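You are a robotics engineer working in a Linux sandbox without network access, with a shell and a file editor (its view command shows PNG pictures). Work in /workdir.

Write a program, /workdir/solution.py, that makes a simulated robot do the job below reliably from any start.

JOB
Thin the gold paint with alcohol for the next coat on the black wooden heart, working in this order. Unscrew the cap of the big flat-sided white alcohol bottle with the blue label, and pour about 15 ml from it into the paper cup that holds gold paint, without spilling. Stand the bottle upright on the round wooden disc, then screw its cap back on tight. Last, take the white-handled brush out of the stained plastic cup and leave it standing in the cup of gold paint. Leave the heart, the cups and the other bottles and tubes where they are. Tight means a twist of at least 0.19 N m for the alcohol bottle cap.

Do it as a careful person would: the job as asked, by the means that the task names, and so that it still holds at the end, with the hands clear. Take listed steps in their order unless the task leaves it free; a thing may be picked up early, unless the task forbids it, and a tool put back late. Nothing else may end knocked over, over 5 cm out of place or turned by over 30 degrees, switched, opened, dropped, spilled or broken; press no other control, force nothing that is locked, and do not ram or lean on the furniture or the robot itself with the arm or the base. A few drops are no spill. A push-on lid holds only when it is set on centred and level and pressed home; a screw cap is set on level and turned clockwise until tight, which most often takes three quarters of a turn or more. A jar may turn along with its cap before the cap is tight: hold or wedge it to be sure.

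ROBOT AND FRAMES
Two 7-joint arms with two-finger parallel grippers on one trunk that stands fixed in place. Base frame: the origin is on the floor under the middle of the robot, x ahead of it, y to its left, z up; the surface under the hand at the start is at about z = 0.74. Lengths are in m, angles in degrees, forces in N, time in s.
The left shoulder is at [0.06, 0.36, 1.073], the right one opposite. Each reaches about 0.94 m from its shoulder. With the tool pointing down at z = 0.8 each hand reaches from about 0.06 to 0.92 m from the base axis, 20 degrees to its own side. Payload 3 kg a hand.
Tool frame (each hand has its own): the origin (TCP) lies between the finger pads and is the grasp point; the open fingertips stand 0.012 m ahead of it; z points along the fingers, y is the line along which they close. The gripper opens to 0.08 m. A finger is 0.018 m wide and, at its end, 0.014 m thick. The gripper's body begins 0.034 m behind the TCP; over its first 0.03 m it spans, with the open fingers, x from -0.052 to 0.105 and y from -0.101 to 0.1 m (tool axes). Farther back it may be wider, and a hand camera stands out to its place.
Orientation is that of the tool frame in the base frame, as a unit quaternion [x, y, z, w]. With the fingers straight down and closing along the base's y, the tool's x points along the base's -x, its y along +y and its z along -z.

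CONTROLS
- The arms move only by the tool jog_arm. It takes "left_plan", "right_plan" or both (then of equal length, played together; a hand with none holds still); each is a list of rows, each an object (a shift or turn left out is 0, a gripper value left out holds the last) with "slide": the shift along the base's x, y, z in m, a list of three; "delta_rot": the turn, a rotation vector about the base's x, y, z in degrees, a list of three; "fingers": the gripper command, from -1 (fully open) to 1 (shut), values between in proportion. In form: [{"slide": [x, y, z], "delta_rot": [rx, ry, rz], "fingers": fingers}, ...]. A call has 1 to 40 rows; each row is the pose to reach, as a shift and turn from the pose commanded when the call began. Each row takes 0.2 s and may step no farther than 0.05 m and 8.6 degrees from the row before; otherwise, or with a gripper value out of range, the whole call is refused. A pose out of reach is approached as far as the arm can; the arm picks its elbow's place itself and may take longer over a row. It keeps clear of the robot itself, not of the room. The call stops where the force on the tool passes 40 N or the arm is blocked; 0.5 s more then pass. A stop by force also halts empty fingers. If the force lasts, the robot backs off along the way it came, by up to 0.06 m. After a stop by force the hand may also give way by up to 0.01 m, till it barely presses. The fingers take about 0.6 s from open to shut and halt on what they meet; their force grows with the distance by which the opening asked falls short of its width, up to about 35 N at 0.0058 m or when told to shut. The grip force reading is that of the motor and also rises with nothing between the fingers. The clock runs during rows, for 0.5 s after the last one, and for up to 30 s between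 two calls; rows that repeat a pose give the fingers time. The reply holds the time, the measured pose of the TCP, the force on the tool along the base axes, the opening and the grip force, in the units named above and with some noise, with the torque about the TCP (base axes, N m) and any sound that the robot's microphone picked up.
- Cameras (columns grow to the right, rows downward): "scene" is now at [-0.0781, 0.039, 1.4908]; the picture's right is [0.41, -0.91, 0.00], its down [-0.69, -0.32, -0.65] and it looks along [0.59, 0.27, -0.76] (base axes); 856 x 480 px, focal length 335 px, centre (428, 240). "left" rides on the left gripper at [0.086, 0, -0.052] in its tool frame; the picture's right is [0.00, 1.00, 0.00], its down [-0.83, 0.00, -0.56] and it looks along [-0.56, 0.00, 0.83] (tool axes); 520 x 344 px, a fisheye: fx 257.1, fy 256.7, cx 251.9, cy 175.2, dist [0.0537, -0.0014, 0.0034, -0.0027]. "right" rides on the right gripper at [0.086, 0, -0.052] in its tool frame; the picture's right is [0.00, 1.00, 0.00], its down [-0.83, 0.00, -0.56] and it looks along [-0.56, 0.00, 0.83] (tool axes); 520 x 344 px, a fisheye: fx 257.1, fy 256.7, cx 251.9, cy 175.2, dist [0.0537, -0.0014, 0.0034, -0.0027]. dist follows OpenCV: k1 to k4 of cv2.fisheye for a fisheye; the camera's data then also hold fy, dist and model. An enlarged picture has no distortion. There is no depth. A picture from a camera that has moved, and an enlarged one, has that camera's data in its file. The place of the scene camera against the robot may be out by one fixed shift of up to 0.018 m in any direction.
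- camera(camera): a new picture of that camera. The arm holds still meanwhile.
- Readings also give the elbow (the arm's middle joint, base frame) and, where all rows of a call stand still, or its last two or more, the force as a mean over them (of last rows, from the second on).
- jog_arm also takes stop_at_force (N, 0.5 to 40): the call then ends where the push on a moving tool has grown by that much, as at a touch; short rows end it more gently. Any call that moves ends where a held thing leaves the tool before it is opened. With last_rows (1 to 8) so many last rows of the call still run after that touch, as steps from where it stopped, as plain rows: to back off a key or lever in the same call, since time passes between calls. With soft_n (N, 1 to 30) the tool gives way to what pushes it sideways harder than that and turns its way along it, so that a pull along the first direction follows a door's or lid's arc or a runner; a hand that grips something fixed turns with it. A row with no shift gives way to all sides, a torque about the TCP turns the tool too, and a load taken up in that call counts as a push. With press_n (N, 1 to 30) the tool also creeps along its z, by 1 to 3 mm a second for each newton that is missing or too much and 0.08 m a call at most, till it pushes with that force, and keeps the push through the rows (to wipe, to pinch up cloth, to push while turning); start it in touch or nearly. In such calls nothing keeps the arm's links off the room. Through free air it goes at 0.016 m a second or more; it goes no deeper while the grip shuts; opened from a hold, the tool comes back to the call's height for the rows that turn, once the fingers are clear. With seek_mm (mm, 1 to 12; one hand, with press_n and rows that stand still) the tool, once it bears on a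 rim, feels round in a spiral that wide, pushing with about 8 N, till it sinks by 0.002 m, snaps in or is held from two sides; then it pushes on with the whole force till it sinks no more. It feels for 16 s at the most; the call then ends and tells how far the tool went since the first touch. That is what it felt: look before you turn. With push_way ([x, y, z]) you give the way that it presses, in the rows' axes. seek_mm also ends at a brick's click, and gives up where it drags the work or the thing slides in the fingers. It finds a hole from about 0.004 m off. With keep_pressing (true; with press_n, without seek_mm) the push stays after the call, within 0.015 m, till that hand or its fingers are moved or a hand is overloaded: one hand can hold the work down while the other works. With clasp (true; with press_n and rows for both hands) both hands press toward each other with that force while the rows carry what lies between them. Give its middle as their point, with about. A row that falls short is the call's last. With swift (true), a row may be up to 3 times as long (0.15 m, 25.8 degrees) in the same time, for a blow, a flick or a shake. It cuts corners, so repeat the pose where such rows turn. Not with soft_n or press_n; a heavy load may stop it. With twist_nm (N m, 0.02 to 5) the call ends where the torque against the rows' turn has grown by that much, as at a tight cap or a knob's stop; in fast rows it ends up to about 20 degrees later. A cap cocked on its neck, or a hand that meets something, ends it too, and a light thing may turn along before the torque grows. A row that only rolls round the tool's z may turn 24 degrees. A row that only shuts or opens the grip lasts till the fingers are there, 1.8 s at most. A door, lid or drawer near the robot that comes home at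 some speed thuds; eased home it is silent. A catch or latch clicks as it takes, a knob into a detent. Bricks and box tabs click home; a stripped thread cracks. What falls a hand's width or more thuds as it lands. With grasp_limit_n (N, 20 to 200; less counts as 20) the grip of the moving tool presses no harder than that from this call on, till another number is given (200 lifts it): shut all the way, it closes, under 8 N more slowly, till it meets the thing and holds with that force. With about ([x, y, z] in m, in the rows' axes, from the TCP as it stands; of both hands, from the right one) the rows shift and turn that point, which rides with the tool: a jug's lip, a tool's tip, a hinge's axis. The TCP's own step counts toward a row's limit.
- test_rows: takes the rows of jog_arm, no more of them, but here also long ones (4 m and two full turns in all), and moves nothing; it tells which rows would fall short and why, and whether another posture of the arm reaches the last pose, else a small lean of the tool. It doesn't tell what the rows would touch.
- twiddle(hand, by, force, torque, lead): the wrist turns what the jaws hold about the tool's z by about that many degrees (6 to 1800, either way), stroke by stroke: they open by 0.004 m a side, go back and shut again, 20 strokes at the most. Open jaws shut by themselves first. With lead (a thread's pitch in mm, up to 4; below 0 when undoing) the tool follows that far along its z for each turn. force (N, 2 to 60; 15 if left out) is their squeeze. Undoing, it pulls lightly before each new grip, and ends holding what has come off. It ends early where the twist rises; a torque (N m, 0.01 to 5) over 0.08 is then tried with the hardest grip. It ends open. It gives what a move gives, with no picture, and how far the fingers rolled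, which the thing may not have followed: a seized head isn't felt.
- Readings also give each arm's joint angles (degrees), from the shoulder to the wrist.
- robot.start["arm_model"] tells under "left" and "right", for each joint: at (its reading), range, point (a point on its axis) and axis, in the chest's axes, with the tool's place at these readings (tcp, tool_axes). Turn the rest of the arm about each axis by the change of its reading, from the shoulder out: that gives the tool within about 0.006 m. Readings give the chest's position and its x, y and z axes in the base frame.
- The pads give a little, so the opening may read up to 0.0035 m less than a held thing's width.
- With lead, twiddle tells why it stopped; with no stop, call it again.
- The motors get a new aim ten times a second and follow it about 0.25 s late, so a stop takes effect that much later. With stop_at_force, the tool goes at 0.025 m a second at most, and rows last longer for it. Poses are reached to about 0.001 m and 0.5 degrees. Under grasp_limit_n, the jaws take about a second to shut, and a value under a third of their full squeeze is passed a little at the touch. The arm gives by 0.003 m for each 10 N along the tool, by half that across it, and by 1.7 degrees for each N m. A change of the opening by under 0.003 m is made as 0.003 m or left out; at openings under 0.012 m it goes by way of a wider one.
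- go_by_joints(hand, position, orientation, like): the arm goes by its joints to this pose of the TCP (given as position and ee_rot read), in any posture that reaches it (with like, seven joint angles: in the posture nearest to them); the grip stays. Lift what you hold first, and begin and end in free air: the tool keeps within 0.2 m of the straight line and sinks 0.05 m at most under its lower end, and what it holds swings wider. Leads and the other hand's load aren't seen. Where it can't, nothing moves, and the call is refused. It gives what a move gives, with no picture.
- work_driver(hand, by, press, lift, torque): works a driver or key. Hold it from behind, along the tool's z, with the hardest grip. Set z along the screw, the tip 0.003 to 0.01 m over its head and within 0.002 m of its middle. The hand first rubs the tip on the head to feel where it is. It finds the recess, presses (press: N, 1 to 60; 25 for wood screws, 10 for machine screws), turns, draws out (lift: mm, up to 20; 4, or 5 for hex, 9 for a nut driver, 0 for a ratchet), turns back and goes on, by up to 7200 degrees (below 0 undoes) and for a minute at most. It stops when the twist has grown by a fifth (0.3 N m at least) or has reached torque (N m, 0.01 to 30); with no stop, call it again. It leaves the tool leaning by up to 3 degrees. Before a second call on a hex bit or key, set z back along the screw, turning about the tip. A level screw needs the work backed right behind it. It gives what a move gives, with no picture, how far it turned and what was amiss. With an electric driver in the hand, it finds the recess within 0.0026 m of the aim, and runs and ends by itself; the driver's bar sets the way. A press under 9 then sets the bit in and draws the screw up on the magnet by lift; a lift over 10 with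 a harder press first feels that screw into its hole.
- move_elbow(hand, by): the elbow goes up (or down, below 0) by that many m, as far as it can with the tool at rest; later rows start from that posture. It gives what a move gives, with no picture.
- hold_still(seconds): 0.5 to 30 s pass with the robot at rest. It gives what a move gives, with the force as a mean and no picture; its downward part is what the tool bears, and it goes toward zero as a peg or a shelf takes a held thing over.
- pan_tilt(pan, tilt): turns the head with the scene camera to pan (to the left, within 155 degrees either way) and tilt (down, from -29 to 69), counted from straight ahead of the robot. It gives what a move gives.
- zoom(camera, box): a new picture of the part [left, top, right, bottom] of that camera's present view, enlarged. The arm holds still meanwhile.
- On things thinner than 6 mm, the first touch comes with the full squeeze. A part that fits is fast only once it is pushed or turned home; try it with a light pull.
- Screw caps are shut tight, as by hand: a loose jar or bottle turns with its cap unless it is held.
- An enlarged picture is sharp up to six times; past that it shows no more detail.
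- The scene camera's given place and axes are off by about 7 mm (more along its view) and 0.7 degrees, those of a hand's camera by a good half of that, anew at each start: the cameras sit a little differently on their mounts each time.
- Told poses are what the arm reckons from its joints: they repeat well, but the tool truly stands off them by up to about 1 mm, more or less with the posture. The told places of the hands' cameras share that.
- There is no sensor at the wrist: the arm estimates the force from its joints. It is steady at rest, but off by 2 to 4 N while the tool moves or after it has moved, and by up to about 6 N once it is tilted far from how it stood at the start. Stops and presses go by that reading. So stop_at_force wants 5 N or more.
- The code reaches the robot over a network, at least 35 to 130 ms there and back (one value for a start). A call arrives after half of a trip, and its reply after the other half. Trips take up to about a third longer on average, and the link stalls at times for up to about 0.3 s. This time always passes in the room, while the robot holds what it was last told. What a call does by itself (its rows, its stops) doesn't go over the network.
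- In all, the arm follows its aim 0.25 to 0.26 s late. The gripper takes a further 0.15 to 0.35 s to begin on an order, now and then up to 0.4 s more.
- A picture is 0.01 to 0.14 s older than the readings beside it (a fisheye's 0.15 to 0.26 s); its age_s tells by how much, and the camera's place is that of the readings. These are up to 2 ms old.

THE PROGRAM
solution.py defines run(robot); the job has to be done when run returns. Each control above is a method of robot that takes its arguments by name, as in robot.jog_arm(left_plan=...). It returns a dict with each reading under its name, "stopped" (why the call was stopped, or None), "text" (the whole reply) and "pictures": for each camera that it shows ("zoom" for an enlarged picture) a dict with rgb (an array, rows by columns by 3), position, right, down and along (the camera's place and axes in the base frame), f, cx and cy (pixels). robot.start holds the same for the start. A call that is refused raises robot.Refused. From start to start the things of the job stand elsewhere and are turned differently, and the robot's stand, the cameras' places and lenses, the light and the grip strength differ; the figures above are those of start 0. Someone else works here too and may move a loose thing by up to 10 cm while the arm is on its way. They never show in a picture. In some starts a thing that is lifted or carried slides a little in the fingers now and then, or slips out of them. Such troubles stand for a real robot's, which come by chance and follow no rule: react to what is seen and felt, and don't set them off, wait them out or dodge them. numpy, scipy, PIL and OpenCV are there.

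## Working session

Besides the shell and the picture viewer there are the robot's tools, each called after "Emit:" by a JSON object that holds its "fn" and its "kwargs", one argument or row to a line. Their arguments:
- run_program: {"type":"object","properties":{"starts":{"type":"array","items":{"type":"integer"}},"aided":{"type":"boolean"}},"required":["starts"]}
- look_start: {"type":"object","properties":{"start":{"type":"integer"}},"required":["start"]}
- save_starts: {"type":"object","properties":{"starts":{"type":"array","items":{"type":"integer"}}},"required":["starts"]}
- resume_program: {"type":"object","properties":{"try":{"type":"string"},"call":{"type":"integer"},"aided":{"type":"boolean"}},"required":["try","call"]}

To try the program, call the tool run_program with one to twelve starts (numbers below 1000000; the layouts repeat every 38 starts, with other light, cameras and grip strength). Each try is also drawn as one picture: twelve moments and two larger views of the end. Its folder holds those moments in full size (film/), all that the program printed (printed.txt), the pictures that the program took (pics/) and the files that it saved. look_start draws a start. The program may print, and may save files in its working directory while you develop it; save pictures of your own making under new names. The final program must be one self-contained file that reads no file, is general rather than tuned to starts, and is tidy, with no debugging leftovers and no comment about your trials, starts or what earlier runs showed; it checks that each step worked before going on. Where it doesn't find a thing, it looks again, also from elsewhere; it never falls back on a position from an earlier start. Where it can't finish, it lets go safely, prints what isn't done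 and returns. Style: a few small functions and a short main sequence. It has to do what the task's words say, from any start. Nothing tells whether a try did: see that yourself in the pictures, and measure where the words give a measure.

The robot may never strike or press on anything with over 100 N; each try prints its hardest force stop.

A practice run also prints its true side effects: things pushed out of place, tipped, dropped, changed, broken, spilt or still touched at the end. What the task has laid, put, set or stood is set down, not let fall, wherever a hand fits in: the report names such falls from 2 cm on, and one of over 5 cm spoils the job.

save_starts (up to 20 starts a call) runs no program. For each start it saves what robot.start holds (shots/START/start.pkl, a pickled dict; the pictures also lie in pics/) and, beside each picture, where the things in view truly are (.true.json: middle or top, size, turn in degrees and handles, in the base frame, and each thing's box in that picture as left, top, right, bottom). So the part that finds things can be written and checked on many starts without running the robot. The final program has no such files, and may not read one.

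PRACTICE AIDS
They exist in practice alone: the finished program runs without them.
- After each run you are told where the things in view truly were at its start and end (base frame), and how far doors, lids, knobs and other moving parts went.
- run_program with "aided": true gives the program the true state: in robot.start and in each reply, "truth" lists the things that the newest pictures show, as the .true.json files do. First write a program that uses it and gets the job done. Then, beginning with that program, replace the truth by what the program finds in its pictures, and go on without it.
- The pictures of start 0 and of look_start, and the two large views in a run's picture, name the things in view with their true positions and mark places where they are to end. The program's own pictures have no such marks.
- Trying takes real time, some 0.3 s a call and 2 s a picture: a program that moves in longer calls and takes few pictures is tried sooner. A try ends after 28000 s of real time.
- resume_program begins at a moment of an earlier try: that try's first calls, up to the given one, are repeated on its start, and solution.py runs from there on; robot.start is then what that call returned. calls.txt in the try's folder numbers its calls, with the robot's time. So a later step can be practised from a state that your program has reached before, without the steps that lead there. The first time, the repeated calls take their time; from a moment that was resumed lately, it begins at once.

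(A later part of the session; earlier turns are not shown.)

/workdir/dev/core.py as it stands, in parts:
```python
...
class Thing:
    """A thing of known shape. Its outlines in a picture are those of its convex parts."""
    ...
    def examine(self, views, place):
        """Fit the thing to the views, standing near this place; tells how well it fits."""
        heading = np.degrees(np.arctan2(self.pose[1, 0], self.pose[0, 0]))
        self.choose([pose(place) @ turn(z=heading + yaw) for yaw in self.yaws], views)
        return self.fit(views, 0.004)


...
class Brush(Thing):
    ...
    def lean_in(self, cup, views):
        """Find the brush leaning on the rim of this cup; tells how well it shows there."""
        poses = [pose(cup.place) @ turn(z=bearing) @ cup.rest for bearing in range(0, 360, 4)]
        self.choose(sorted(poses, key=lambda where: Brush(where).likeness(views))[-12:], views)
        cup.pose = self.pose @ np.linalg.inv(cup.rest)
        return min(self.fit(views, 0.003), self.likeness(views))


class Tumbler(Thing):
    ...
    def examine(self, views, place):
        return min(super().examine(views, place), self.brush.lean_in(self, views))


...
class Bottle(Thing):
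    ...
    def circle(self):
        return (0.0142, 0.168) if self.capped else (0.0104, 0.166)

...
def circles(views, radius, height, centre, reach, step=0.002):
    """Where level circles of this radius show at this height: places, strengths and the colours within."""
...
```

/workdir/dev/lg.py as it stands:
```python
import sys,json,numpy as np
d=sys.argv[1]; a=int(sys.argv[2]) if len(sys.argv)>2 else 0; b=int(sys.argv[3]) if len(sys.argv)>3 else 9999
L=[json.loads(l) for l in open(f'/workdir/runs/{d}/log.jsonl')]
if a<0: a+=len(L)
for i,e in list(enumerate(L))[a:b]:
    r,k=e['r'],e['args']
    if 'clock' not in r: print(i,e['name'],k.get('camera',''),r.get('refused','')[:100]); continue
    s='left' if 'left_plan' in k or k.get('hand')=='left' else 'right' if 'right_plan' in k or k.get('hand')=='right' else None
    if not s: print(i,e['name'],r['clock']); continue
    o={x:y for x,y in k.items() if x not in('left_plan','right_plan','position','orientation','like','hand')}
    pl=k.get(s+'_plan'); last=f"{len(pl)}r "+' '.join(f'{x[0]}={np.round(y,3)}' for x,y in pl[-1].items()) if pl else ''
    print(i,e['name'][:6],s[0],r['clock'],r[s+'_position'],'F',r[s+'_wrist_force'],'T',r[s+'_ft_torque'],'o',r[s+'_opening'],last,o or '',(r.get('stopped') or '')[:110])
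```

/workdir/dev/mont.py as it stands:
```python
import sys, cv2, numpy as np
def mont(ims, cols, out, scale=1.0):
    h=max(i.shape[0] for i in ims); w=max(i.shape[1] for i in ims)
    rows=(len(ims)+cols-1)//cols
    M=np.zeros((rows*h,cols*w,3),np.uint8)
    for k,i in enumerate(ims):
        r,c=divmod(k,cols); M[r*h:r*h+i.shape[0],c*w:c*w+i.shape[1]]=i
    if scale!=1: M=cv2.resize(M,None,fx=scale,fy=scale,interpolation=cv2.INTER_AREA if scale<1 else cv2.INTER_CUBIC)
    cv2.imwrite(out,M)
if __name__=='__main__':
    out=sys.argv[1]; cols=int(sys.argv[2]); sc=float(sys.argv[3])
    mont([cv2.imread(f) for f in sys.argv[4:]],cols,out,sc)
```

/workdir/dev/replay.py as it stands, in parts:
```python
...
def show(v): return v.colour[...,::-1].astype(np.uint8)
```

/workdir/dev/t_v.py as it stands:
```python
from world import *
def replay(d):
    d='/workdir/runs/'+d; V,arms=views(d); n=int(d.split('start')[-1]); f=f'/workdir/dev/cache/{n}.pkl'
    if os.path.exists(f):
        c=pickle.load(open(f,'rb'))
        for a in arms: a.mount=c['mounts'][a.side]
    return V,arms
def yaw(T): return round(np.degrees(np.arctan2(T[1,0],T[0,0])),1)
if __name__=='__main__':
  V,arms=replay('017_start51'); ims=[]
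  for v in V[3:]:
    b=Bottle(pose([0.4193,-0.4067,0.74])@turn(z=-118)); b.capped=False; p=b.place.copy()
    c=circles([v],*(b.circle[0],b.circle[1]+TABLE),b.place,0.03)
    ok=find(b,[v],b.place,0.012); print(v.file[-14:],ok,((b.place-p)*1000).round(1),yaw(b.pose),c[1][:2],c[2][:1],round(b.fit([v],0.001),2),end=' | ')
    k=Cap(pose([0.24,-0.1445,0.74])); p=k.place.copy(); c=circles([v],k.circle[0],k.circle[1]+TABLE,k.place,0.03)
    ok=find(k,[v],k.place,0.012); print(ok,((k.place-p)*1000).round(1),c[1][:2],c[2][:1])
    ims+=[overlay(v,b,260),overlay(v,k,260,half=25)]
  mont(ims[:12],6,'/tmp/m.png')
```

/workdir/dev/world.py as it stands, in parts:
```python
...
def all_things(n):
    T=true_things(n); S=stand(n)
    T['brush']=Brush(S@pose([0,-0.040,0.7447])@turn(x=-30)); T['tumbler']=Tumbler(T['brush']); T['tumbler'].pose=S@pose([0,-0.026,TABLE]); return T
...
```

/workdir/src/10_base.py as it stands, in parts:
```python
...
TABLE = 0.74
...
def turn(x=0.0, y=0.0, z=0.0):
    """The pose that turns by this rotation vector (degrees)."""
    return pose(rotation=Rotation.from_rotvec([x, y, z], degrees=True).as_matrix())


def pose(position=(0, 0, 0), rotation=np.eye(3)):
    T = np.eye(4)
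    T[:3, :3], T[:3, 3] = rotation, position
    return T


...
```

Emit:
{"fn": "run_program", "kwargs": {
  "starts": [51,43,46,55]
}}

```text
start 51: the program ran to its end; ended at 272 s after 144 calls; force stops 0; side effects: none; picture: runs/022_start51/film.png
truly, at the start (base frame, m): alcohol bottle middle [0.93, 0.114, 0.823], turned 92.0 degrees; gold paint cup middle [0.499, 0.133, 0.768], turned 99.0 degrees; round blank middle [0.35, -0.15, 0.743], turned -14.0 degrees; art brush middle [0.822, 0.133, 0.814], turned 179.0 degrees; gold paint flip lid middle [0.532, -0.154, 0.836], turned to -0.0 degrees (shut 0.0, open 150.0); pearl paint flip lid middle [0.557, -0.098, 0.836], turned to -0.0 degrees (shut 0.0, open 150.0); gold paint cap middle [0.532, -0.154, 0.824], turned -1.0 degrees; pearl paint cap middle [0.557, -0.098, 0.824], turned -5.0 degrees; gold paint bottle middle [0.532, -0.154, 0.784], turned -1.0 degrees; pearl paint bottle middle [0.557, -0.098, 0.784], turned -5.0 degrees; red paint tube middle [0.623, 0.16, 0.83], turned 173.0 degrees; texture paste tube middle [0.68, 0.189, 0.837], turned 169.0 degrees; red stir stick middle [0.577, 0.046, 0.791], turned -20.0 degrees; portion cup middle [0.694, -0.17, 0.766], turned 161.0 degrees; tube cap middle [0.623, 0.16, 0.751], turned 173.0 degrees; red paint cup middle [0.585, 0.061, 0.768], turned -6.0 degrees
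truly, at the end (base frame, m): alcohol bottle middle [0.52, -0.265, 0.823], turned 101.0 degrees; gold paint cup middle [0.499, 0.133, 0.768], turned 99.0 degrees; round blank middle [0.35, -0.15, 0.743], turned -14.0 degrees; art brush middle [0.822, 0.133, 0.814], turned 179.0 degrees; tote lid middle [0.525, 0.645, 0.886], turned -90.0 degrees
truly, parts that move: gold paint flip lid turns from 0 (shut) to 150 (open) degrees: -0 at the start, -0 to -0 on the way, -0 at the end; pearl paint flip lid turns from 0 (shut) to 150 (open) degrees: -0 at the start, -0 to -0 on the way, -0 at the end; box lid turns from 0 (shut) to 170 (open) degrees: -0 at the start, -0 to -0 on the way, -0 at the end
[1 t=8] < open_bottle steady over_cap t=119> Trouble: the bottle has been moved.
< open_bottle steady over_cap t=163> Trouble: the bottle has been moved.
< open_bottle steady over_cap t=214> Trouble: the bottle has been moved.
< open_bottle steady over_cap t=265> Trouble: the bottle has been moved.
Not done: unscrew the cap; pour 15 ml into the gold paint; stand the bottle on the disc; screw the cap on; stand the brush in the gold paint

start 43: the program ran to its end; ended at 258 s after 131 calls; force stops 0; side effects: none; picture: runs/022_start43/film.png
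truly, at the start (base frame, m): alcohol bottle middle [0.936, 0.164, 0.823], turned -101.0 degrees; gold paint cup middle [0.719, -0.009, 0.768], turned 84.0 degrees; round blank middle [0.261, -0.014, 0.743], turned -50.0 degrees; art brush middle [0.822, 0.133, 0.814], turned 179.0 degrees; gold paint flip lid middle [0.532, -0.154, 0.836], turned to -0.0 degrees (shut 0.0, open 150.0); pearl paint flip lid middle [0.557, -0.098, 0.836], turned to -0.0 degrees (shut 0.0, open 150.0); gold paint cap middle [0.532, -0.154, 0.824], turned -1.0 degrees; pearl paint cap middle [0.557, -0.098, 0.824], turned -5.0 degrees; red paint tube middle [0.623, 0.16, 0.83], turned 173.0 degrees; texture paste tube middle [0.68, 0.189, 0.837], turned 169.0 degrees; gold paint bottle middle [0.532, -0.154, 0.784], turned -1.0 degrees; pearl paint bottle middle [0.557, -0.098, 0.784], turned -5.0 degrees; tube cap middle [0.623, 0.16, 0.751], turned 173.0 degrees; red stir stick middle [0.577, 0.046, 0.791], turned -20.0 degrees; tube cap middle [0.68, 0.189, 0.754], turned 169.0 degrees; portion cup middle [0.694, -0.17, 0.766], turned 161.0 degrees
truly, at the end (base frame, m): alcohol bottle middle [0.503, -0.253, 0.823], turned -80.0 degrees; gold paint cup middle [0.719, -0.009, 0.768], turned 84.0 degrees; round blank middle [0.261, -0.014, 0.743], turned -50.0 degrees; art brush middle [0.822, 0.133, 0.814], turned 179.0 degrees; tote lid middle [0.525, 0.645, 0.886], turned -90.0 degrees
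truly, parts that move: gold paint flip lid turns from 0 (shut) to 150 (open) degrees: -0 at the start, -0 to -0 on the way, -0 at the end; pearl paint flip lid turns from 0 (shut) to 150 (open) degrees: -0 at the start, -0 to -0 on the way, -0 at the end; box lid turns from 0 (shut) to 170 (open) degrees: -0 at the start, -0 to -0 on the way, -0 at the end
[1 t=8] < open_bottle steady over_cap t=118> Trouble: the bottle has been moved.
< open_bottle steady over_cap t=163> Trouble: the bottle has been moved.
< open_bottle steady over_cap t=212> Trouble: the bottle has been moved.
< open_bottle steady over_cap t=252> Trouble: the bottle has been moved.
Not done: unscrew the cap; pour 15 ml into the gold paint; stand the bottle on the disc; screw the cap on; stand the brush in the gold paint

start 46: the program ran to its end; ended at 1057 s after 724 calls; force stops 0; side effects: none; picture: runs/022_start46/film.png
truly, at the start (base frame, m): alcohol bottle middle [0.955, 0.423, 0.823], turned -8.0 degrees; gold paint cup middle [0.672, 0.002, 0.768], turned -7.0 degrees; round blank middle [0.361, 0.009, 0.743], turned -131.0 degrees; art brush middle [0.77, 0.393, 0.814], turned -136.0 degrees; texture paste tube middle [0.63, 0.332, 0.837], turned -146.0 degrees; red paint tube middle [0.611, 0.271, 0.83], turned -142.0 degrees; tube cap middle [0.63, 0.332, 0.754], turned -146.0 degrees; tube cap middle [0.611, 0.271, 0.751], turned -142.0 degrees; gold paint flip lid middle [0.768, -0.015, 0.836], turned to -0.0 degrees (shut 0.0, open 150.0); tote lid middle [0.304, 0.655, 0.886], turned -50.0 degrees; pearl paint flip lid middle [0.746, 0.042, 0.836], turned to -0.0 degrees (shut 0.0, open 150.0); gold paint cap middle [0.768, -0.015, 0.824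], turned 44.0 degrees; pearl paint cap middle [0.746, 0.042, 0.824], turned 40.0 degrees; silver stir stick middle [0.727, 0.308, 0.791], turned 132.0 degrees; silver paint cup middle [0.714, 0.297, 0.768], turned 31.0 degrees; red stir stick middle [0.659, 0.158, 0.791], turned 25.0 degrees
truly, at the end (base frame, m): alcohol bottle middle [0.361, 0.007, 0.829], turned 150.0 degrees; gold paint cup middle [0.672, 0.002, 0.768], turned -7.0 degrees; round blank middle [0.361, 0.01, 0.743], turned -131.0 degrees; art brush middle [0.77, 0.393, 0.814], turned -136.0 degrees; tote lid middle [0.304, 0.655, 0.886], turned -50.0 degrees
truly, parts that move: gold paint flip lid turns from 0 (shut) to 150 (open) degrees: -0 at the start, -0 to -0 on the way, -0 at the end; pearl paint flip lid turns from 0 (shut) to 150 (open) degrees: -0 at the start, -0 to -0 on the way, -0 at the end; box lid turns from 0 (shut) to 170 (open) degrees: -0 at the start, -0 to -0 on the way, -0 at the end
[1 t=8] [2 t=260] slid alcoh 3 t=348; dose right [110.   0.] paint 11.5 tilt 88 h 0.031 [-0.3  3.2  5.1  6.1  6.4  6.7  7.1 -3.1 14.6] [3 t=371] slid alcoh 4 t=399; [4 t=434] screwed 435 two [5 t=606] < move_brush approach t=716> Trouble: the stained cup with the brush does not stay in its place.
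< move_brush approach t=830> Trouble: the stained cup with the brush does not stay in its place.
< move_brush approach t=939> Trouble: the stained cup with the brush does not stay in its place.
< move_brush approach t=1054> Trouble: the stained cup with the brush does not stay in its place.
Not done: stand the brush in the gold paint
rest 22.9

start 55: the program ran to its end; ended at 623 s after 421 calls; force stops 0; side effects: none; picture: runs/022_start55/film.png
truly, at the start (base frame, m): alcohol bottle middle [0.237, -0.344, 0.823], turned 101.0 degrees; gold paint cup middle [0.49, -0.324, 0.768], turned 2.0 degrees; round blank middle [0.91, -0.36, 0.743], turned 123.0 degrees; art brush middle [0.428, -0.483, 0.814], turned -1.0 degrees; texture paste tube middle [0.571, -0.539, 0.837], turned -11.0 degrees; alcohol bottle cap middle [0.237, -0.344, 0.902], turned 101.0 degrees; painted heart middle [0.503, -0.093, 0.795], turned 90.0 degrees; silver stir stick middle [0.518, -0.454, 0.791], turned -93.0 degrees; portion cup middle [0.436, -0.028, 0.766], turned -37.0 degrees; stained cup middle [0.428, -0.457, 0.771], turned 159.0 degrees; red paint tube middle [0.627, -0.51, 0.83], turned -7.0 degrees; alcohol sprayer trigger middle [0.285, 0.244, 0.92], turned to -0.0 degrees (shut 0.0, open 20.0); silver paint cup middle [0.536, -0.455, 0.768], turned 166.0 degrees; portion cup middle [0.445, -0.188, 0.766], turned -28.0 degrees; portion cup middle [0.556, -0.179, 0.766], turned -19.0 degrees; tube cap middle [0.57, -0.539, 0.754], turned -11.0 degrees
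truly, at the end (base frame, m): alcohol bottle middle [0.977, -0.341, 0.827], turned 17.0 degrees; gold paint cup middle [0.49, -0.324, 0.768], turned 2.0 degrees; round blank middle [0.914, -0.359, 0.743], turned 123.0 degrees; art brush middle [0.428, -0.483, 0.814], turned -1.0 degrees; heat tool switch middle [0.425, 0.485, 0.799], turned to 9.0 degrees (shut 9.0, open -9.0)
truly, parts that move: alcohol sprayer trigger turns from 0 (shut) to 20 (open) degrees: -0 at the start, -0 to -0 on the way, -0 at the end; gold paint flip lid turns from 0 (shut) to 150 (open) degrees: -0 at the start, -0 to -0 on the way, -0 at the end; pearl paint flip lid turns from 0 (shut) to 150 (open) degrees: -0 at the start, -0 to -0 on the way, -0 at the end; medium pump slides from 0 (shut) to 13 (open) mm: -0 at the start, -0 to -0 on the way, -0 at the end; heat tool switch turns from 9 (shut) to -9 (open) degrees: 9 at the start, 9 to 9 on the way, 9 at the end; box lid turns from 0 (shut) to 170 (open) degrees: -0 at the start, -0 to -0 on the way, -0 at the end
[1 t=9] [2 t=259] slid alcoh 3 t=352; slid alcoh 4 t=365; slid alcoh 4 t=372; dose right [120.  60.] paint 10.9 tilt 87 h 0.049 [ 0.   1.6  0.   0.   0.   0.3  0.   0.   0.3  0.3  0.   0.3  0.   0.   0.   0.   0.   0.3  0.   0.3  0.   0.3  0.   0.3 -0.9  6.4  6.7  8.3  4.4 16.9] [3 t=392] slid alcoh 4 t=420; [4 t=460] < close_bottle screw_on screw_on t=515> Trouble: the fingers miss the cap.
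< close_bottle over_cap t=551> Trouble: the bottle has been moved.
< close_bottle screw_on screw_on t=584> Trouble: the fingers miss the cap.
< close_bottle over_cap t=621> Trouble: the bottle has been moved.
Not done: screw the cap on; stand the brush in the gold paint
rest 22.0
```

```bash
cd /workdir; cat > dev/t_pz.py <<'E'
import sys,json,glob,cv2,numpy as np
from mont import mont
d='/workdir/runs/'+sys.argv[1]; n=int(sys.argv[2]) if len(sys.argv)>2 else 18
L=[json.loads(l) for l in open(d+'/log.jsonl')]
files=sorted(glob.glob(d+'/pics/*.png'),key=lambda f:int(f.split('/')[-1].split('_')[0]))
pics=[i for i,e in enumerate(L) if e['name'] in('camera','zoom') and 'refused' not in e['r']]; files=dict(zip(pics,files[-len(pics):]))
end=[i for i,e in enumerate(L) if e['name']=='hold_still' and e['args']['seconds']==2][int(sys.argv[3]) if len(sys.argv)>3 else 0]
last=[i for i in pics if i>end][1]; box=L[last]['args']['box']
sel=[i for i in pics if i<=last and L[i]['args'].get('box')==box][-n:]
ims=[]
for i in sel:
    im=cv2.imread(files[i]); im=(255*(im/255)**0.75).astype(np.uint8); j=max(k for k in range(i) if 'clock' in L[k]['r'])
    cv2.putText(im,f"{i} {L[j]['r']['clock']} +{i-j}",(5,25),0,0.9,(0,0,255),2); ims.append(im)
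mont(ims,6,'/tmp/m.png',0.55)
E
/tmp/py t_pz.py 022_start46 18; grep -n "hold_still" runs/022_start46/calls.txt | awk '$2>355 && $2<372' 
```

```text
252:252 363.2 s hold_still
253:253 364.3 s hold_still
257:257 370.8 s hold_still
```

View /tmp/m.png

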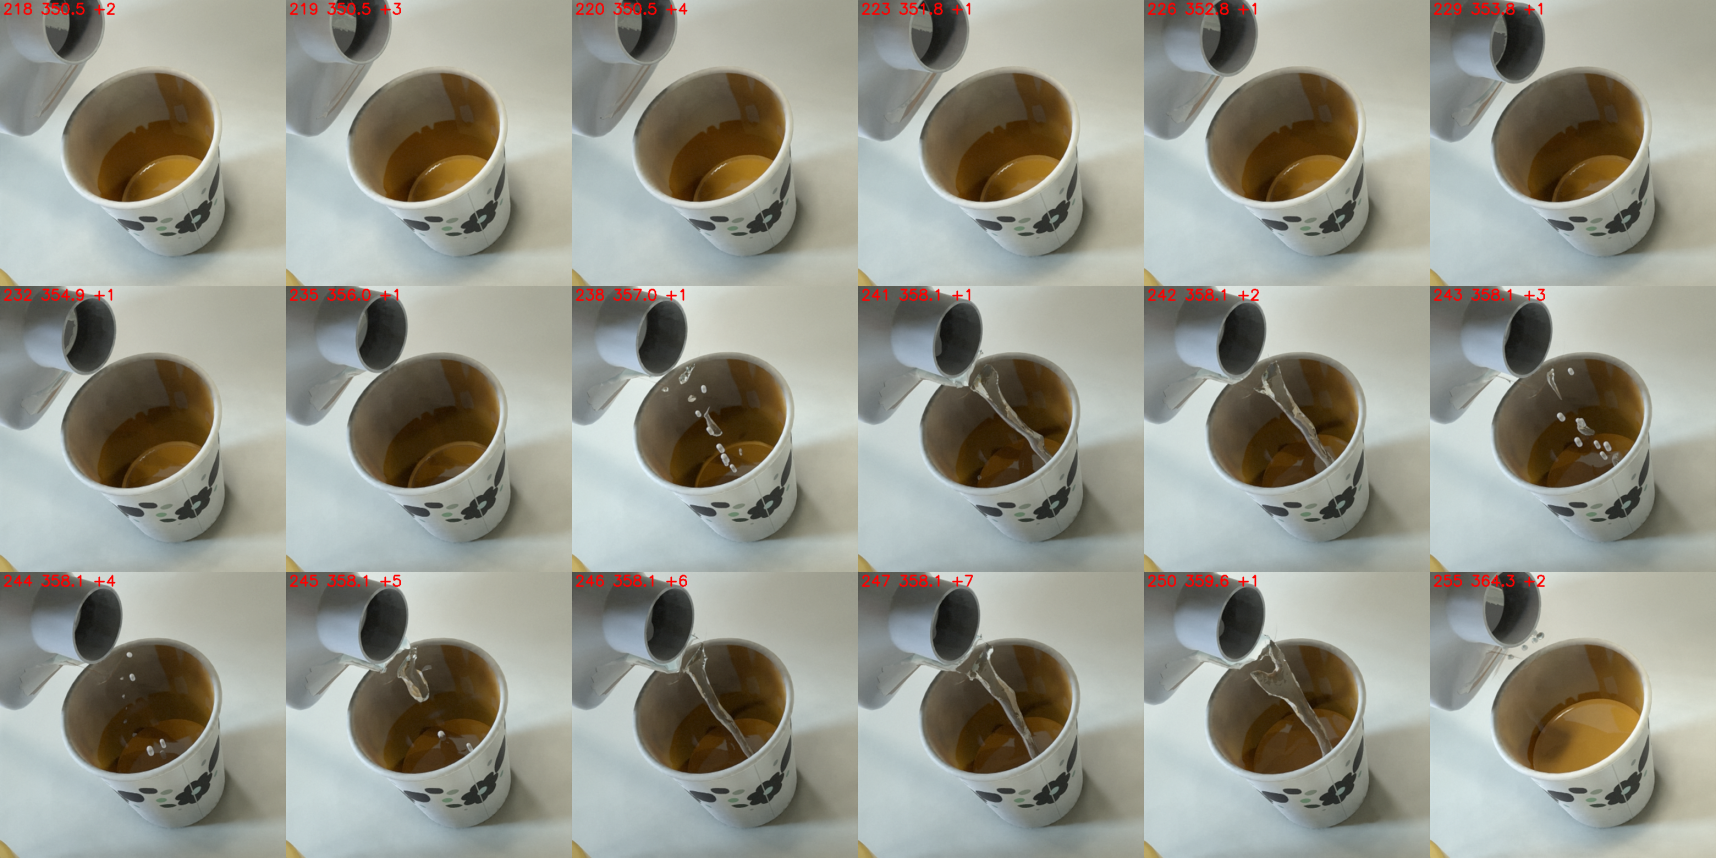

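```bash
cd /workdir; cat > dev/t_u.py <<'E'
from t_v import *
V,arms=replay(sys.argv[1]); ims=[]
for i,v in enumerate(V):
    t=[t for t in v.state.get('truth',[]) if t['name']=='alcohol bottle']
    print(i,v.file[-14:],v.state['clock'],v.arm.side,t[0]['centre'] if t else '',t[0]['yaw'] if t else '')
mont([show(v) for v in V[int(sys.argv[2]):int(sys.argv[3])]],4,'/tmp/m.png',0.7)
E
/tmp/py t_u.py 022_start51 2 10 | head -20; git -C /workdir status 2>/dev/null | head -3; diff <(sed -n '/def fit/,/return share/p' runs/021_start51/solution.py) <(sed -n '/def fit/,/return share/p' solution.py)
```

```text
0 s/013_left.png 47.7 left  
1 s/014_zoom.png 47.7 left  
2 s/047_left.png 96.5 left  
3 s/048_zoom.png 96.5 left  
4 s/051_left.png 101.0 left  
5 s/058_left.png 108.7 left  
6 s/062_left.png 111.3 left  
7 s/080_left.png 141.7 left  
8 s/081_zoom.png 141.7 left  
9 s/084_left.png 146.8 left  
10 s/090_left.png 153.4 left  
11 s/093_left.png 156.1 left  
12 s/114_left.png 187.1 left  
13 s/115_zoom.png 187.1 left  
14 s/118_left.png 191.9 left  
15 s/123_left.png 197.6 left  
16 s/127_left.png 204.9 left  
17 s/146_left.png 237.3 left  
18 s/147_zoom.png 237.3 left  
19 s/150_left.png 242.1 left  
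1,3c1,5
<     def fit(self, views, reach=0.006, free=None):
<         """Move the thing till its outlines lie on edges of the views; tells what share of them then does."""
<         free, share = list(free or self.free), 0.0
---
>     def fit(self, views, reach=0.006, jaws=None):
>         """Move the thing till its outlines lie on edges of the views; tells what share of them then does.
> 
>         Between the jaws of a tool in that pose, it can only slide and pivot."""
>         free, frame = (list(self.free), self.pose) if jaws is None else ([0, 2, 4], jaws)
13c15
<                 return self.pose @ pose(change[:3] / 1000) @ turn(*change[3:])
---
>                 return frame @ pose(change[:3] / 1000) @ turn(*change[3:]) @ np.linalg.inv(frame) @ self.pose
```

View /tmp/m.png

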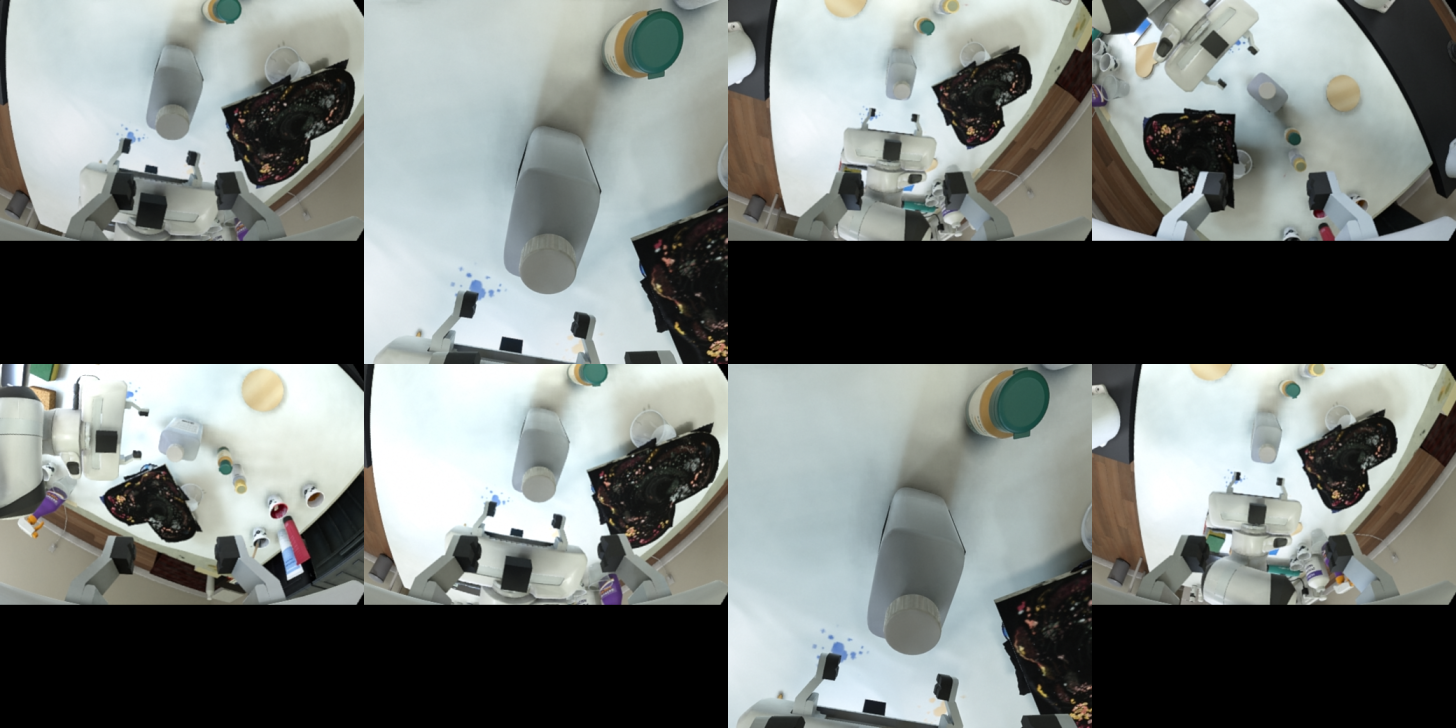

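```bash
cd /workdir; cat > dev/t_u2.py <<'E'
from t_v import *
V,arms=replay('022_start51')
for k in (2,7):
    b=Bottle(pose([0.52,-0.265,TABLE])@turn(z=101)); c=circles(V[k:k+2],b.circle[0],b.circle[1]+TABLE,b.place,0.026); print(c[0][:2],c[1][:2],c[2][:2],b.examine(V[k:k+2],b.place),b.place,yaw(b.pose))
V,arms=replay('022_start46'); V=[v for v in V if v.state['clock']>606]; T=all_things(46); ims=[]
for i,v in enumerate(V):
    if 'zoom' in v.file:
        T=all_things(46); t=T['tumbler']; c=circles(V[i-1:i+1],t.circle[0],t.circle[1]+TABLE,t.place,0.04); print(v.file[-14:],t.place,c[0][:1],c[1][:2],c[2][:1],Thing.examine(t,V[i-1:i+1],t.place),t.place,t.brush.lean_in(t,V[i-1:i+1]),yaw(t.pose))
        ims+=[show(V[i-1]),show(v)]
mont(ims[:12],4,'/tmp/m.png',0.7)
E
/tmp/py t_u2.py
```

```text
[[ 0.522 -0.265  0.908]
 [ 0.52  -0.239  0.908]] [0.6031 0.2919] [[0.625  0.604  0.5769]
 [0.4773 0.4737 0.4512]] 0.73220557 [ 0.5222 -0.2651  0.74  ] 100.6
[[ 0.522 -0.265  0.908]
 [ 0.52  -0.239  0.908]] [0.5764 0.2402] [[0.6172 0.5917 0.5661]
 [0.4791 0.4745 0.454 ]] 0.7189213 [ 0.5222 -0.2653  0.74  ] 100.6
s/436_zoom.png [0.7884 0.3746 0.74  ] [[0.7864 0.3746 0.801 ]] [0.5967 0.2025] [[0.6378 0.6072 0.592 ]] 0.6332162 [0.7887 0.3741 0.74  ] -0.36929035 72.0
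s/459_zoom.png [0.7884 0.3746 0.74  ] [[0.7864 0.3746 0.801 ]] [0.5951 0.2399] [[0.6333 0.6029 0.5855]] 0.62475103 [0.7884 0.3742 0.74  ] -0.1483137 48.0
s/480_zoom.png [0.7884 0.3746 0.74  ] [[0.7864 0.3746 0.801 ]] [0.5935 0.2136] [[0.6419 0.6126 0.5936]] 0.6399073 [0.7888 0.3742 0.74  ] 0.37973407 64.0
s/500_zoom.png [0.7884 0.3746 0.74  ] [[0.7864 0.3746 0.801 ]] [0.5906] [[0.6442 0.6144 0.5945]] 0.6829033 [0.7887 0.3739 0.74  ] -0.025685579 68.0
s/523_zoom.png [0.7884 0.3746 0.74  ] [[0.7864 0.3746 0.801 ]] [0.5899 0.2198] [[0.6433 0.6144 0.5959]] 0.6476229 [0.7883 0.374  0.74  ] -0.30996844 68.0
s/547_zoom.png [0.7884 0.3746 0.74  ] [[0.7864 0.3746 0.801 ]] [0.5904 0.2265] [[0.6521 0.6233 0.6062]] 0.6528793 [0.7886 0.3743 0.74  ] 0.2852809 68.0
s/567_zoom.png [0.7884 0.3746 0.74  ] [[0.7864 0.3746 0.801 ]] [0.5912 0.2002] [[0.6419 0.6116 0.5943]] 0.6723892 [0.7889 0.3743 0.74  ] 0.32562298 72.0
s/589_zoom.png [0.7884 0.3746 0.74  ] [[0.7864 0.3746 0.801 ]] [0.6052 0.2129] [[0.644  0.615  0.5971]] 0.63504994 [0.7887 0.3742 0.74  ] 0.11888322 56.0
s/611_zoom.png [0.7884 0.3746 0.74  ] [[0.7864 0.3746 0.801 ]] [0.5845 0.2048] [[0.6433 0.6159 0.5971]] 0.65726644 [0.7887 0.3741 0.74  ] -0.07307947 64.0
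s/630_zoom.png [0.7884 0.3746 0.74  ] [[0.7864 0.3746 0.801 ]] [0.5939] [[0.6336 0.6023 0.5844]] 0.65569496 [0.7888 0.374  0.74  ] 0.25598902 52.0
s/650_zoom.png [0.7884 0.3746 0.74  ] [[0.7864 0.3746 0.801 ]] [0.5993] [[0.6321 0.603  0.5841]] 0.6237213 [0.7884 0.3739 0.74  ] -0.0052398443 52.0
s/670_zoom.png [0.7884 0.3746 0.74  ] [[0.7864 0.3746 0.801 ]] [0.6015] [[0.6337 0.6031 0.5876]] 0.658659 [0.7886 0.3738 0.74  ] 0.059984267 52.0
s/693_zoom.png [0.7884 0.3746 0.74  ] [[0.7864 0.3746 0.801 ]] [0.5929] [[0.634  0.6034 0.5869]] 0.6564346 [0.7887 0.3738 0.74  ] 0.27884945 52.0
s/712_zoom.png [0.7884 0.3746 0.74  ] [[0.7864 0.3746 0.801 ]] [0.5877 0.2167] [[0.6413 0.6132 0.5952]] 0.66123646 [0.7885 0.3744 0.74  ] -0.31716472 68.0
s/734_zoom.png [0.7884 0.3746 0.74  ] [[0.7884 0.3746 0.801 ]] [0.5953 0.206 ] [[0.6533 0.6263 0.6092]] 0.70315677 [0.7884 0.3744 0.74  ] -0.4606455 76.0
s/758_zoom.png [0.7884 0.3746 0.74  ] [[0.7884 0.3746 0.801 ]] [0.5866 0.2084] [[0.651  0.6254 0.6066]] 0.6580545 [0.7884 0.3743 0.74  ] 0.31889722 68.0
```

View /tmp/m.png

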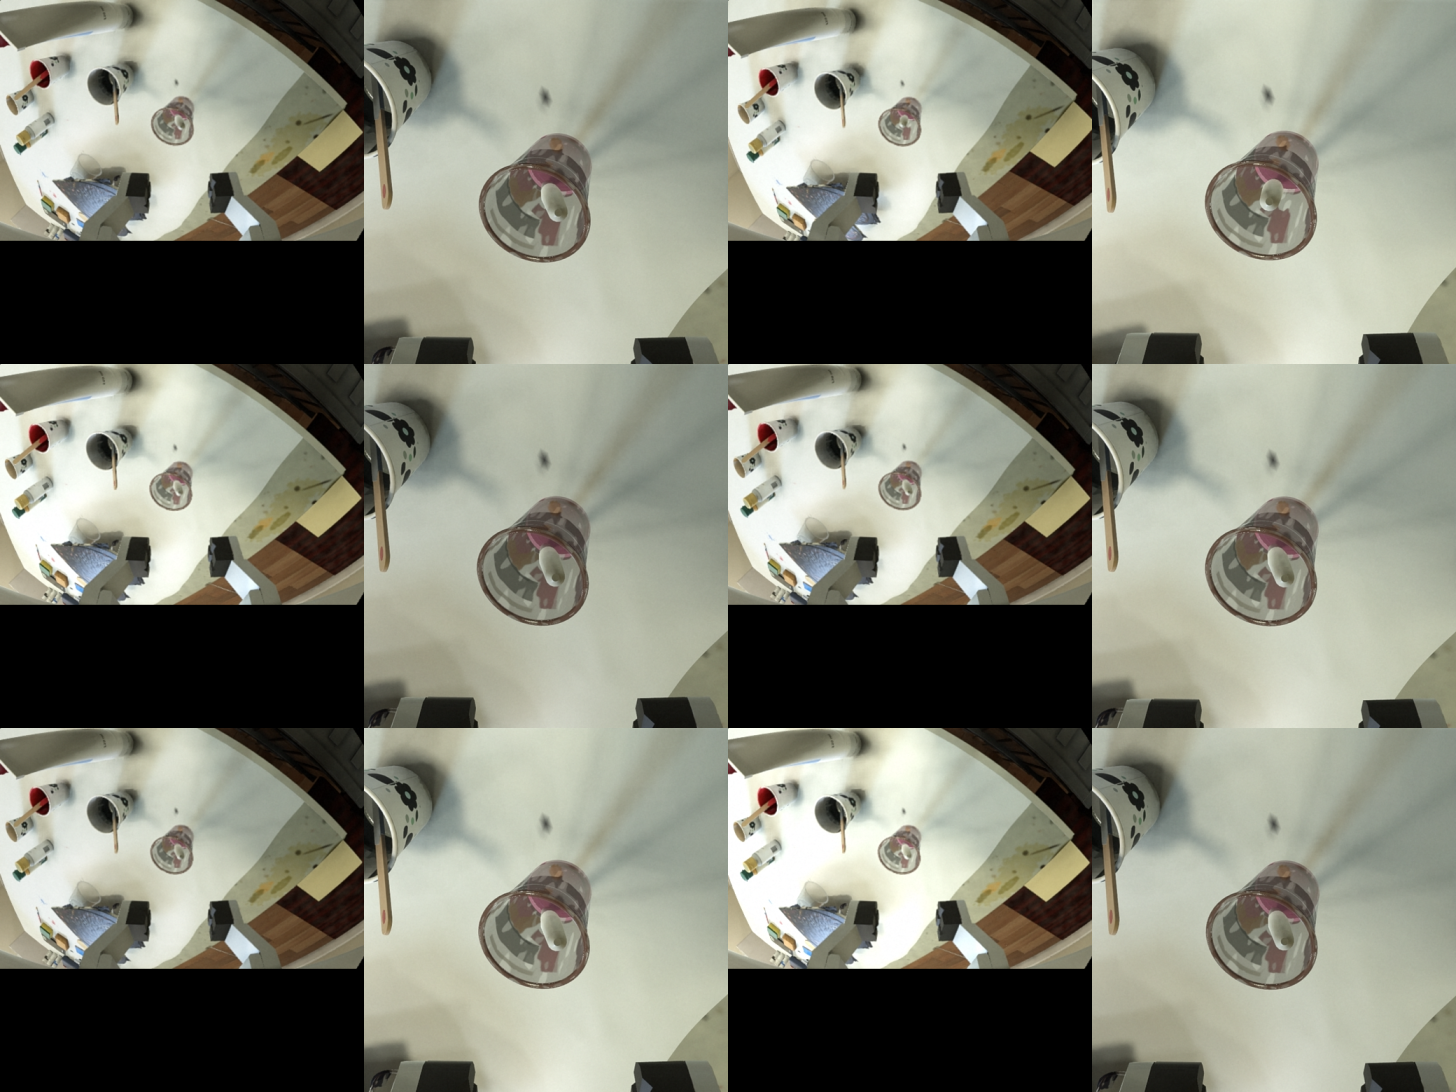

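```bash
cd /workdir; python3 dev/lg.py 022_start55 0 9999 | awk '$4>492 && $4<520' | cut -c1-260; cat > dev/t_sh.py <<'E'
from t_v import *
V,arms=replay(sys.argv[1]); V=[v for v in V if float(sys.argv[2])<=v.state['clock']<=float(sys.argv[3])][:12]
print([(v.file.split('/')[-1],v.state['clock']) for v in V]); mont([show(v) for v in V],4,'/tmp/m.png',0.75)
E
/tmp/py t_sh.py 022_start55 440 552
```

```text
339 jog_ar r 494.8 [0.9097, -0.3605, 0.9448] F [-0.5, -0.4, 1.2] T [-0.17, -0.14, 0.19] o 0.0281 5r s=[ 0.023  0.007 -0.036] d=[-0.115 -0.006 -0.395]  
340 jog_ar r 498.8 [0.91, -0.361, 0.9194] F [-1.3, 1.8, 2.1] T [-0.29, -0.09, 0.17] o 0.0281 17r s=[ 0.     0.    -0.032] d=[0. 0. 0.] {'stop_at_force': 6} stopped in row 17 (right hand): the force on the tool changed by as much as was asked; the commanded pos
341 jog_ar r 500.3 [0.91, -0.3609, 0.9194] F [-0.5, -0.3, 0.7] T [0.03, -0.03, 0.07] o 0.0281 4r s=[-0.     0.001 -0.007] d=[-0.204 -0.028 -0.152] {'stop_at_force': 6} stopped in row 4 (right hand): the force on the tool changed by as much as was asked; the co
342 jog_ar r 501.1 [0.91, -0.3609, 0.9194] F [-0.5, -0.2, 0.6] T [0.02, -0.03, 0.06] o 0.0281 1r f=1.0  
343 jog_ar r 503.6 [0.9117, -0.3616, 0.9186] F [-3.6, -0.8, 31.2] T [0.07, 0.16, 0.13] o 0.0281 10r s=[0. 0. 0.] d=[0. 0. 0.] {'press_n': 30, 'push_way': [0, 0, -1]} 
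344 jog_ar r 507.4 [0.9123, -0.3609, 0.9181] F [-1.4, -1.3, 28.3] T [-0.05, -0.14, 0.08] o 0.0281 16r s=[-0.001  0.    -0.   ] d=[  0.   0. -40.] {'twist_nm': 0.3, 'press_n': 30, 'push_way': [0, 0, -1]} 
345 jog_ar r 509.4 [0.9124, -0.3618, 0.9183] F [0.2, 1.2, 1.7] T [-0.32, 0.04, -0.06] o 0.042 1r f=-0.05  
349 jog_ar r 513.1 [0.9072, -0.3612, 0.8971] F [-1.5, 0.0, 6.8] T [-0.3, -0.13, 0.01] o 0.0421 9r s=[-0.002  0.001 -0.002] d=[ 0.112  1.009 40.051]  
350 jog_ar r 514.8 [0.907, -0.3603, 0.894] F [0.0, 0.9, 4.7] T [-0.13, 0.1, 0.16] o 0.0 1r f=1.0  
351 jog_ar r 516.1 [0.9066, -0.3602, 0.8929] F [0.2, 0.9, 0.5] T [-0.22, -0.17, 0.02] o 0.025 1r f=0.375  
352 jog_ar r 517.9 [0.8938, -0.3636, 0.9603] F [-0.4, 0.4, -0.4] T [-0.05, -0.17, 0.09] o 0.025 6r s=[-0.013 -0.003  0.068] d=[0. 0. 0.]  
[('338_right.png', 443.6), ('343_right.png', 449.2), ('347_right.png', 453.3), ('363_right.png', 477.6), ('364_zoom.png', 477.6), ('372_right.png', 491.6), ('373_zoom.png', 491.6), ('375_right.png', 493.0), ('376_zoom.png', 493.0), ('386_right.png', 510.5), ('387_zoom.png', 510.5), ('401_right.png', 533.6)]
```

View /tmp/m.png

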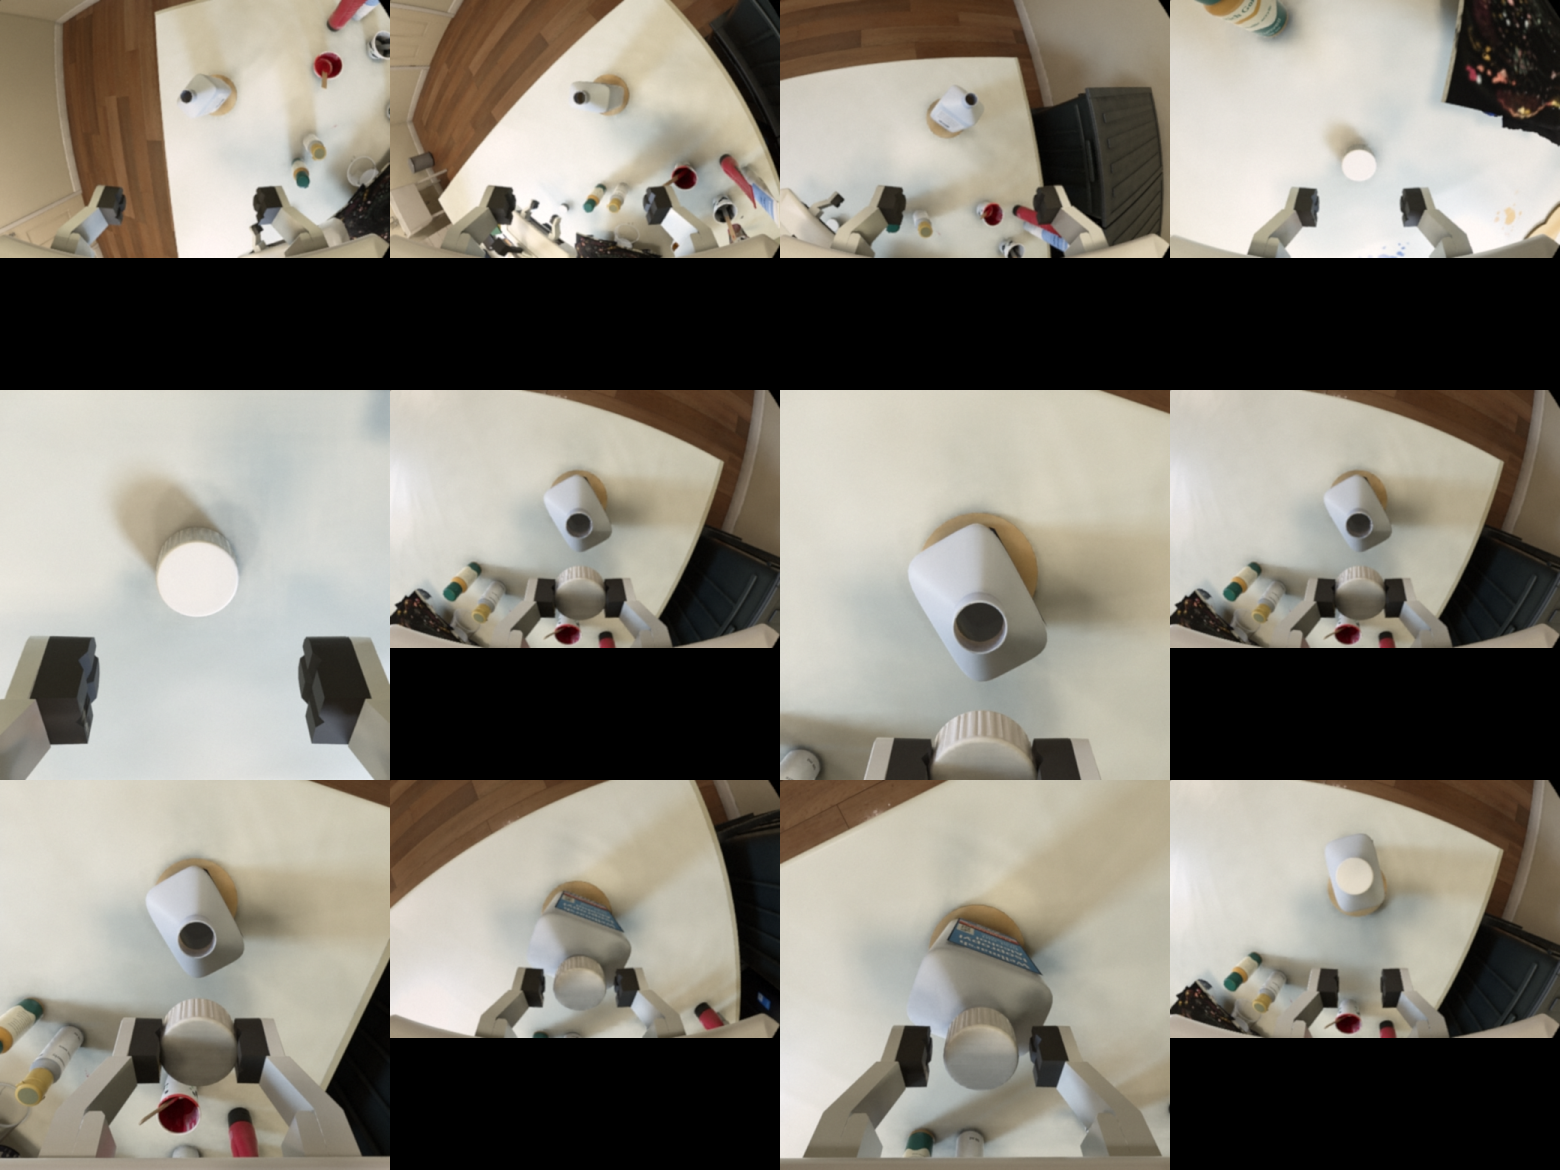

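```bash
cd /workdir; python3 - <<'E'
import json
L=[json.loads(l) for l in open('runs/022_start55/log.jsonl')]
for i in range(340,351):
    e=L[i]; r=e['r']; print(i,e['name'],r.get('right_position'),r.get('right_wrist_force'),r.get('right_joint angles'),{k:v for k,v in r.items() if not k.startswith(('left','right','chest','head','clock'))}, e['tail'][-250:])
print([r['slide'] for r in L[349]['args']['right_plan']])
E
```

```text
340 jog_arm [0.91, -0.361, 0.9194] [-1.3, 1.8, 2.1] [-16.0, 62.7, 28.5, 54.0, -24.0, 48.7, -188.6] {'stopped': "stopped in row 17 (right hand): the force on the tool changed by as much as was asked; the commanded pose now lies on the row's line, as far along as the tool got", 'stopped in row 17 (right hand)': "the force on the tool changed by as much as was asked; the commanded pose now lies on the row's line, as far along as the tool got"} , tilt: [-45.0, 55.3]
stopped in row 17 (right hand): the force on the tool changed by as much as was asked; the commanded pose now lies on the row's line, as far along as the tool got
341 jog_arm [0.91, -0.3609, 0.9194] [-0.5, -0.3, 0.7] [-15.9, 62.6, 28.5, 54.0, -24.0, 48.7, -188.5] {'stopped': "stopped in row 4 (right hand): the force on the tool changed by as much as was asked; the commanded pose now lies on the row's line, as far along as the tool got", 'stopped in row 4 (right hand)': "the force on the tool changed by as much as was asked; the commanded pose now lies on the row's line, as far along as the tool got"} , tilt: [-45.0, 55.3]
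stopped in row 4 (right hand): the force on the tool changed by as much as was asked; the commanded pose now lies on the row's line, as far along as the tool got
342 jog_arm [0.91, -0.3609, 0.9194] [-0.5, -0.2, 0.6] [-15.9, 62.6, 28.5, 54.0, -24.0, 48.7, -188.5] {'stopped': None} , tilt: [-45.0, 55.3]
343 jog_arm [0.9117, -0.3616, 0.9186] [-3.6, -0.8, 31.2] [-15.8, 63.1, 28.3, 53.6, -24.2, 47.9, -188.5] {'stopped': None} , tilt: [-45.0, 55.3]
344 jog_arm [0.9123, -0.3609, 0.9181] [-1.4, -1.3, 28.3] [-5.4, 61.9, 13.3, 50.7, -26.0, 50.9, -143.1] {'stopped': None} , tilt: [-45.0, 55.3]
345 jog_arm [0.9124, -0.3618, 0.9183] [0.2, 1.2, 1.7] [-5.5, 61.6, 13.3, 51.0, -26.0, 50.8, -143.1] {'stopped': None} , tilt: [-45.0, 55.3]
346 hold_still [0.9125, -0.3618, 0.9184] [0.1, 1.1, 1.7] [-5.5, 61.6, 13.3, 51.0, -26.0, 50.8, -143.1] {'stopped': None} , tilt: [-45.0, 55.3]
347 camera None None None {'stopped': None, 'taken': ''} taken
348 zoom None None None {'stopped': None, '1.35 times; it has an f, cx and cy of its own': ''} 1.35 times; it has an f, cx and cy of its own
349 jog_arm [0.9072, -0.3612, 0.8971] [-1.5, 0.0, 6.8] [-15.3, 64.0, 27.3, 54.1, -24.6, 47.9, -187.8] {'stopped': None} , tilt: [-45.0, 55.3]
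350 jog_arm [0.907, -0.3603, 0.894] [0.0, 0.9, 4.7] [-15.5, 64.3, 27.6, 54.1, -24.3, 47.9, -188.2] {'stopped': None} , tilt: [-45.0, 55.3]
[[-0.002300834991954215, 0.0017691348435680543, -0.0019412295168563798], [-0.002340623784838125, 0.001656733356131035, -0.0019412295168563798], [-0.0023804125777219243, 0.00154433186869396, -0.0019412295168563798], [-0.002400078575976461, 0.001426728761039997, -0.0019412295168563798], [-0.0024197445742308865, 0.001309125653386034, -0.0019412295168563798], [-0.0024186902364505825, 0.0011898942364312326, -0.0019412295168563798], [-0.0024176358986701674, 0.0010706628194763756, -0.0019412295168563798], [-0.002395893260375037, 0.0009534258794908768, -0.0019412295168563798], [-0.002374150622079796, 0.0008361889395053224, -0.0019412295168563798]]
```

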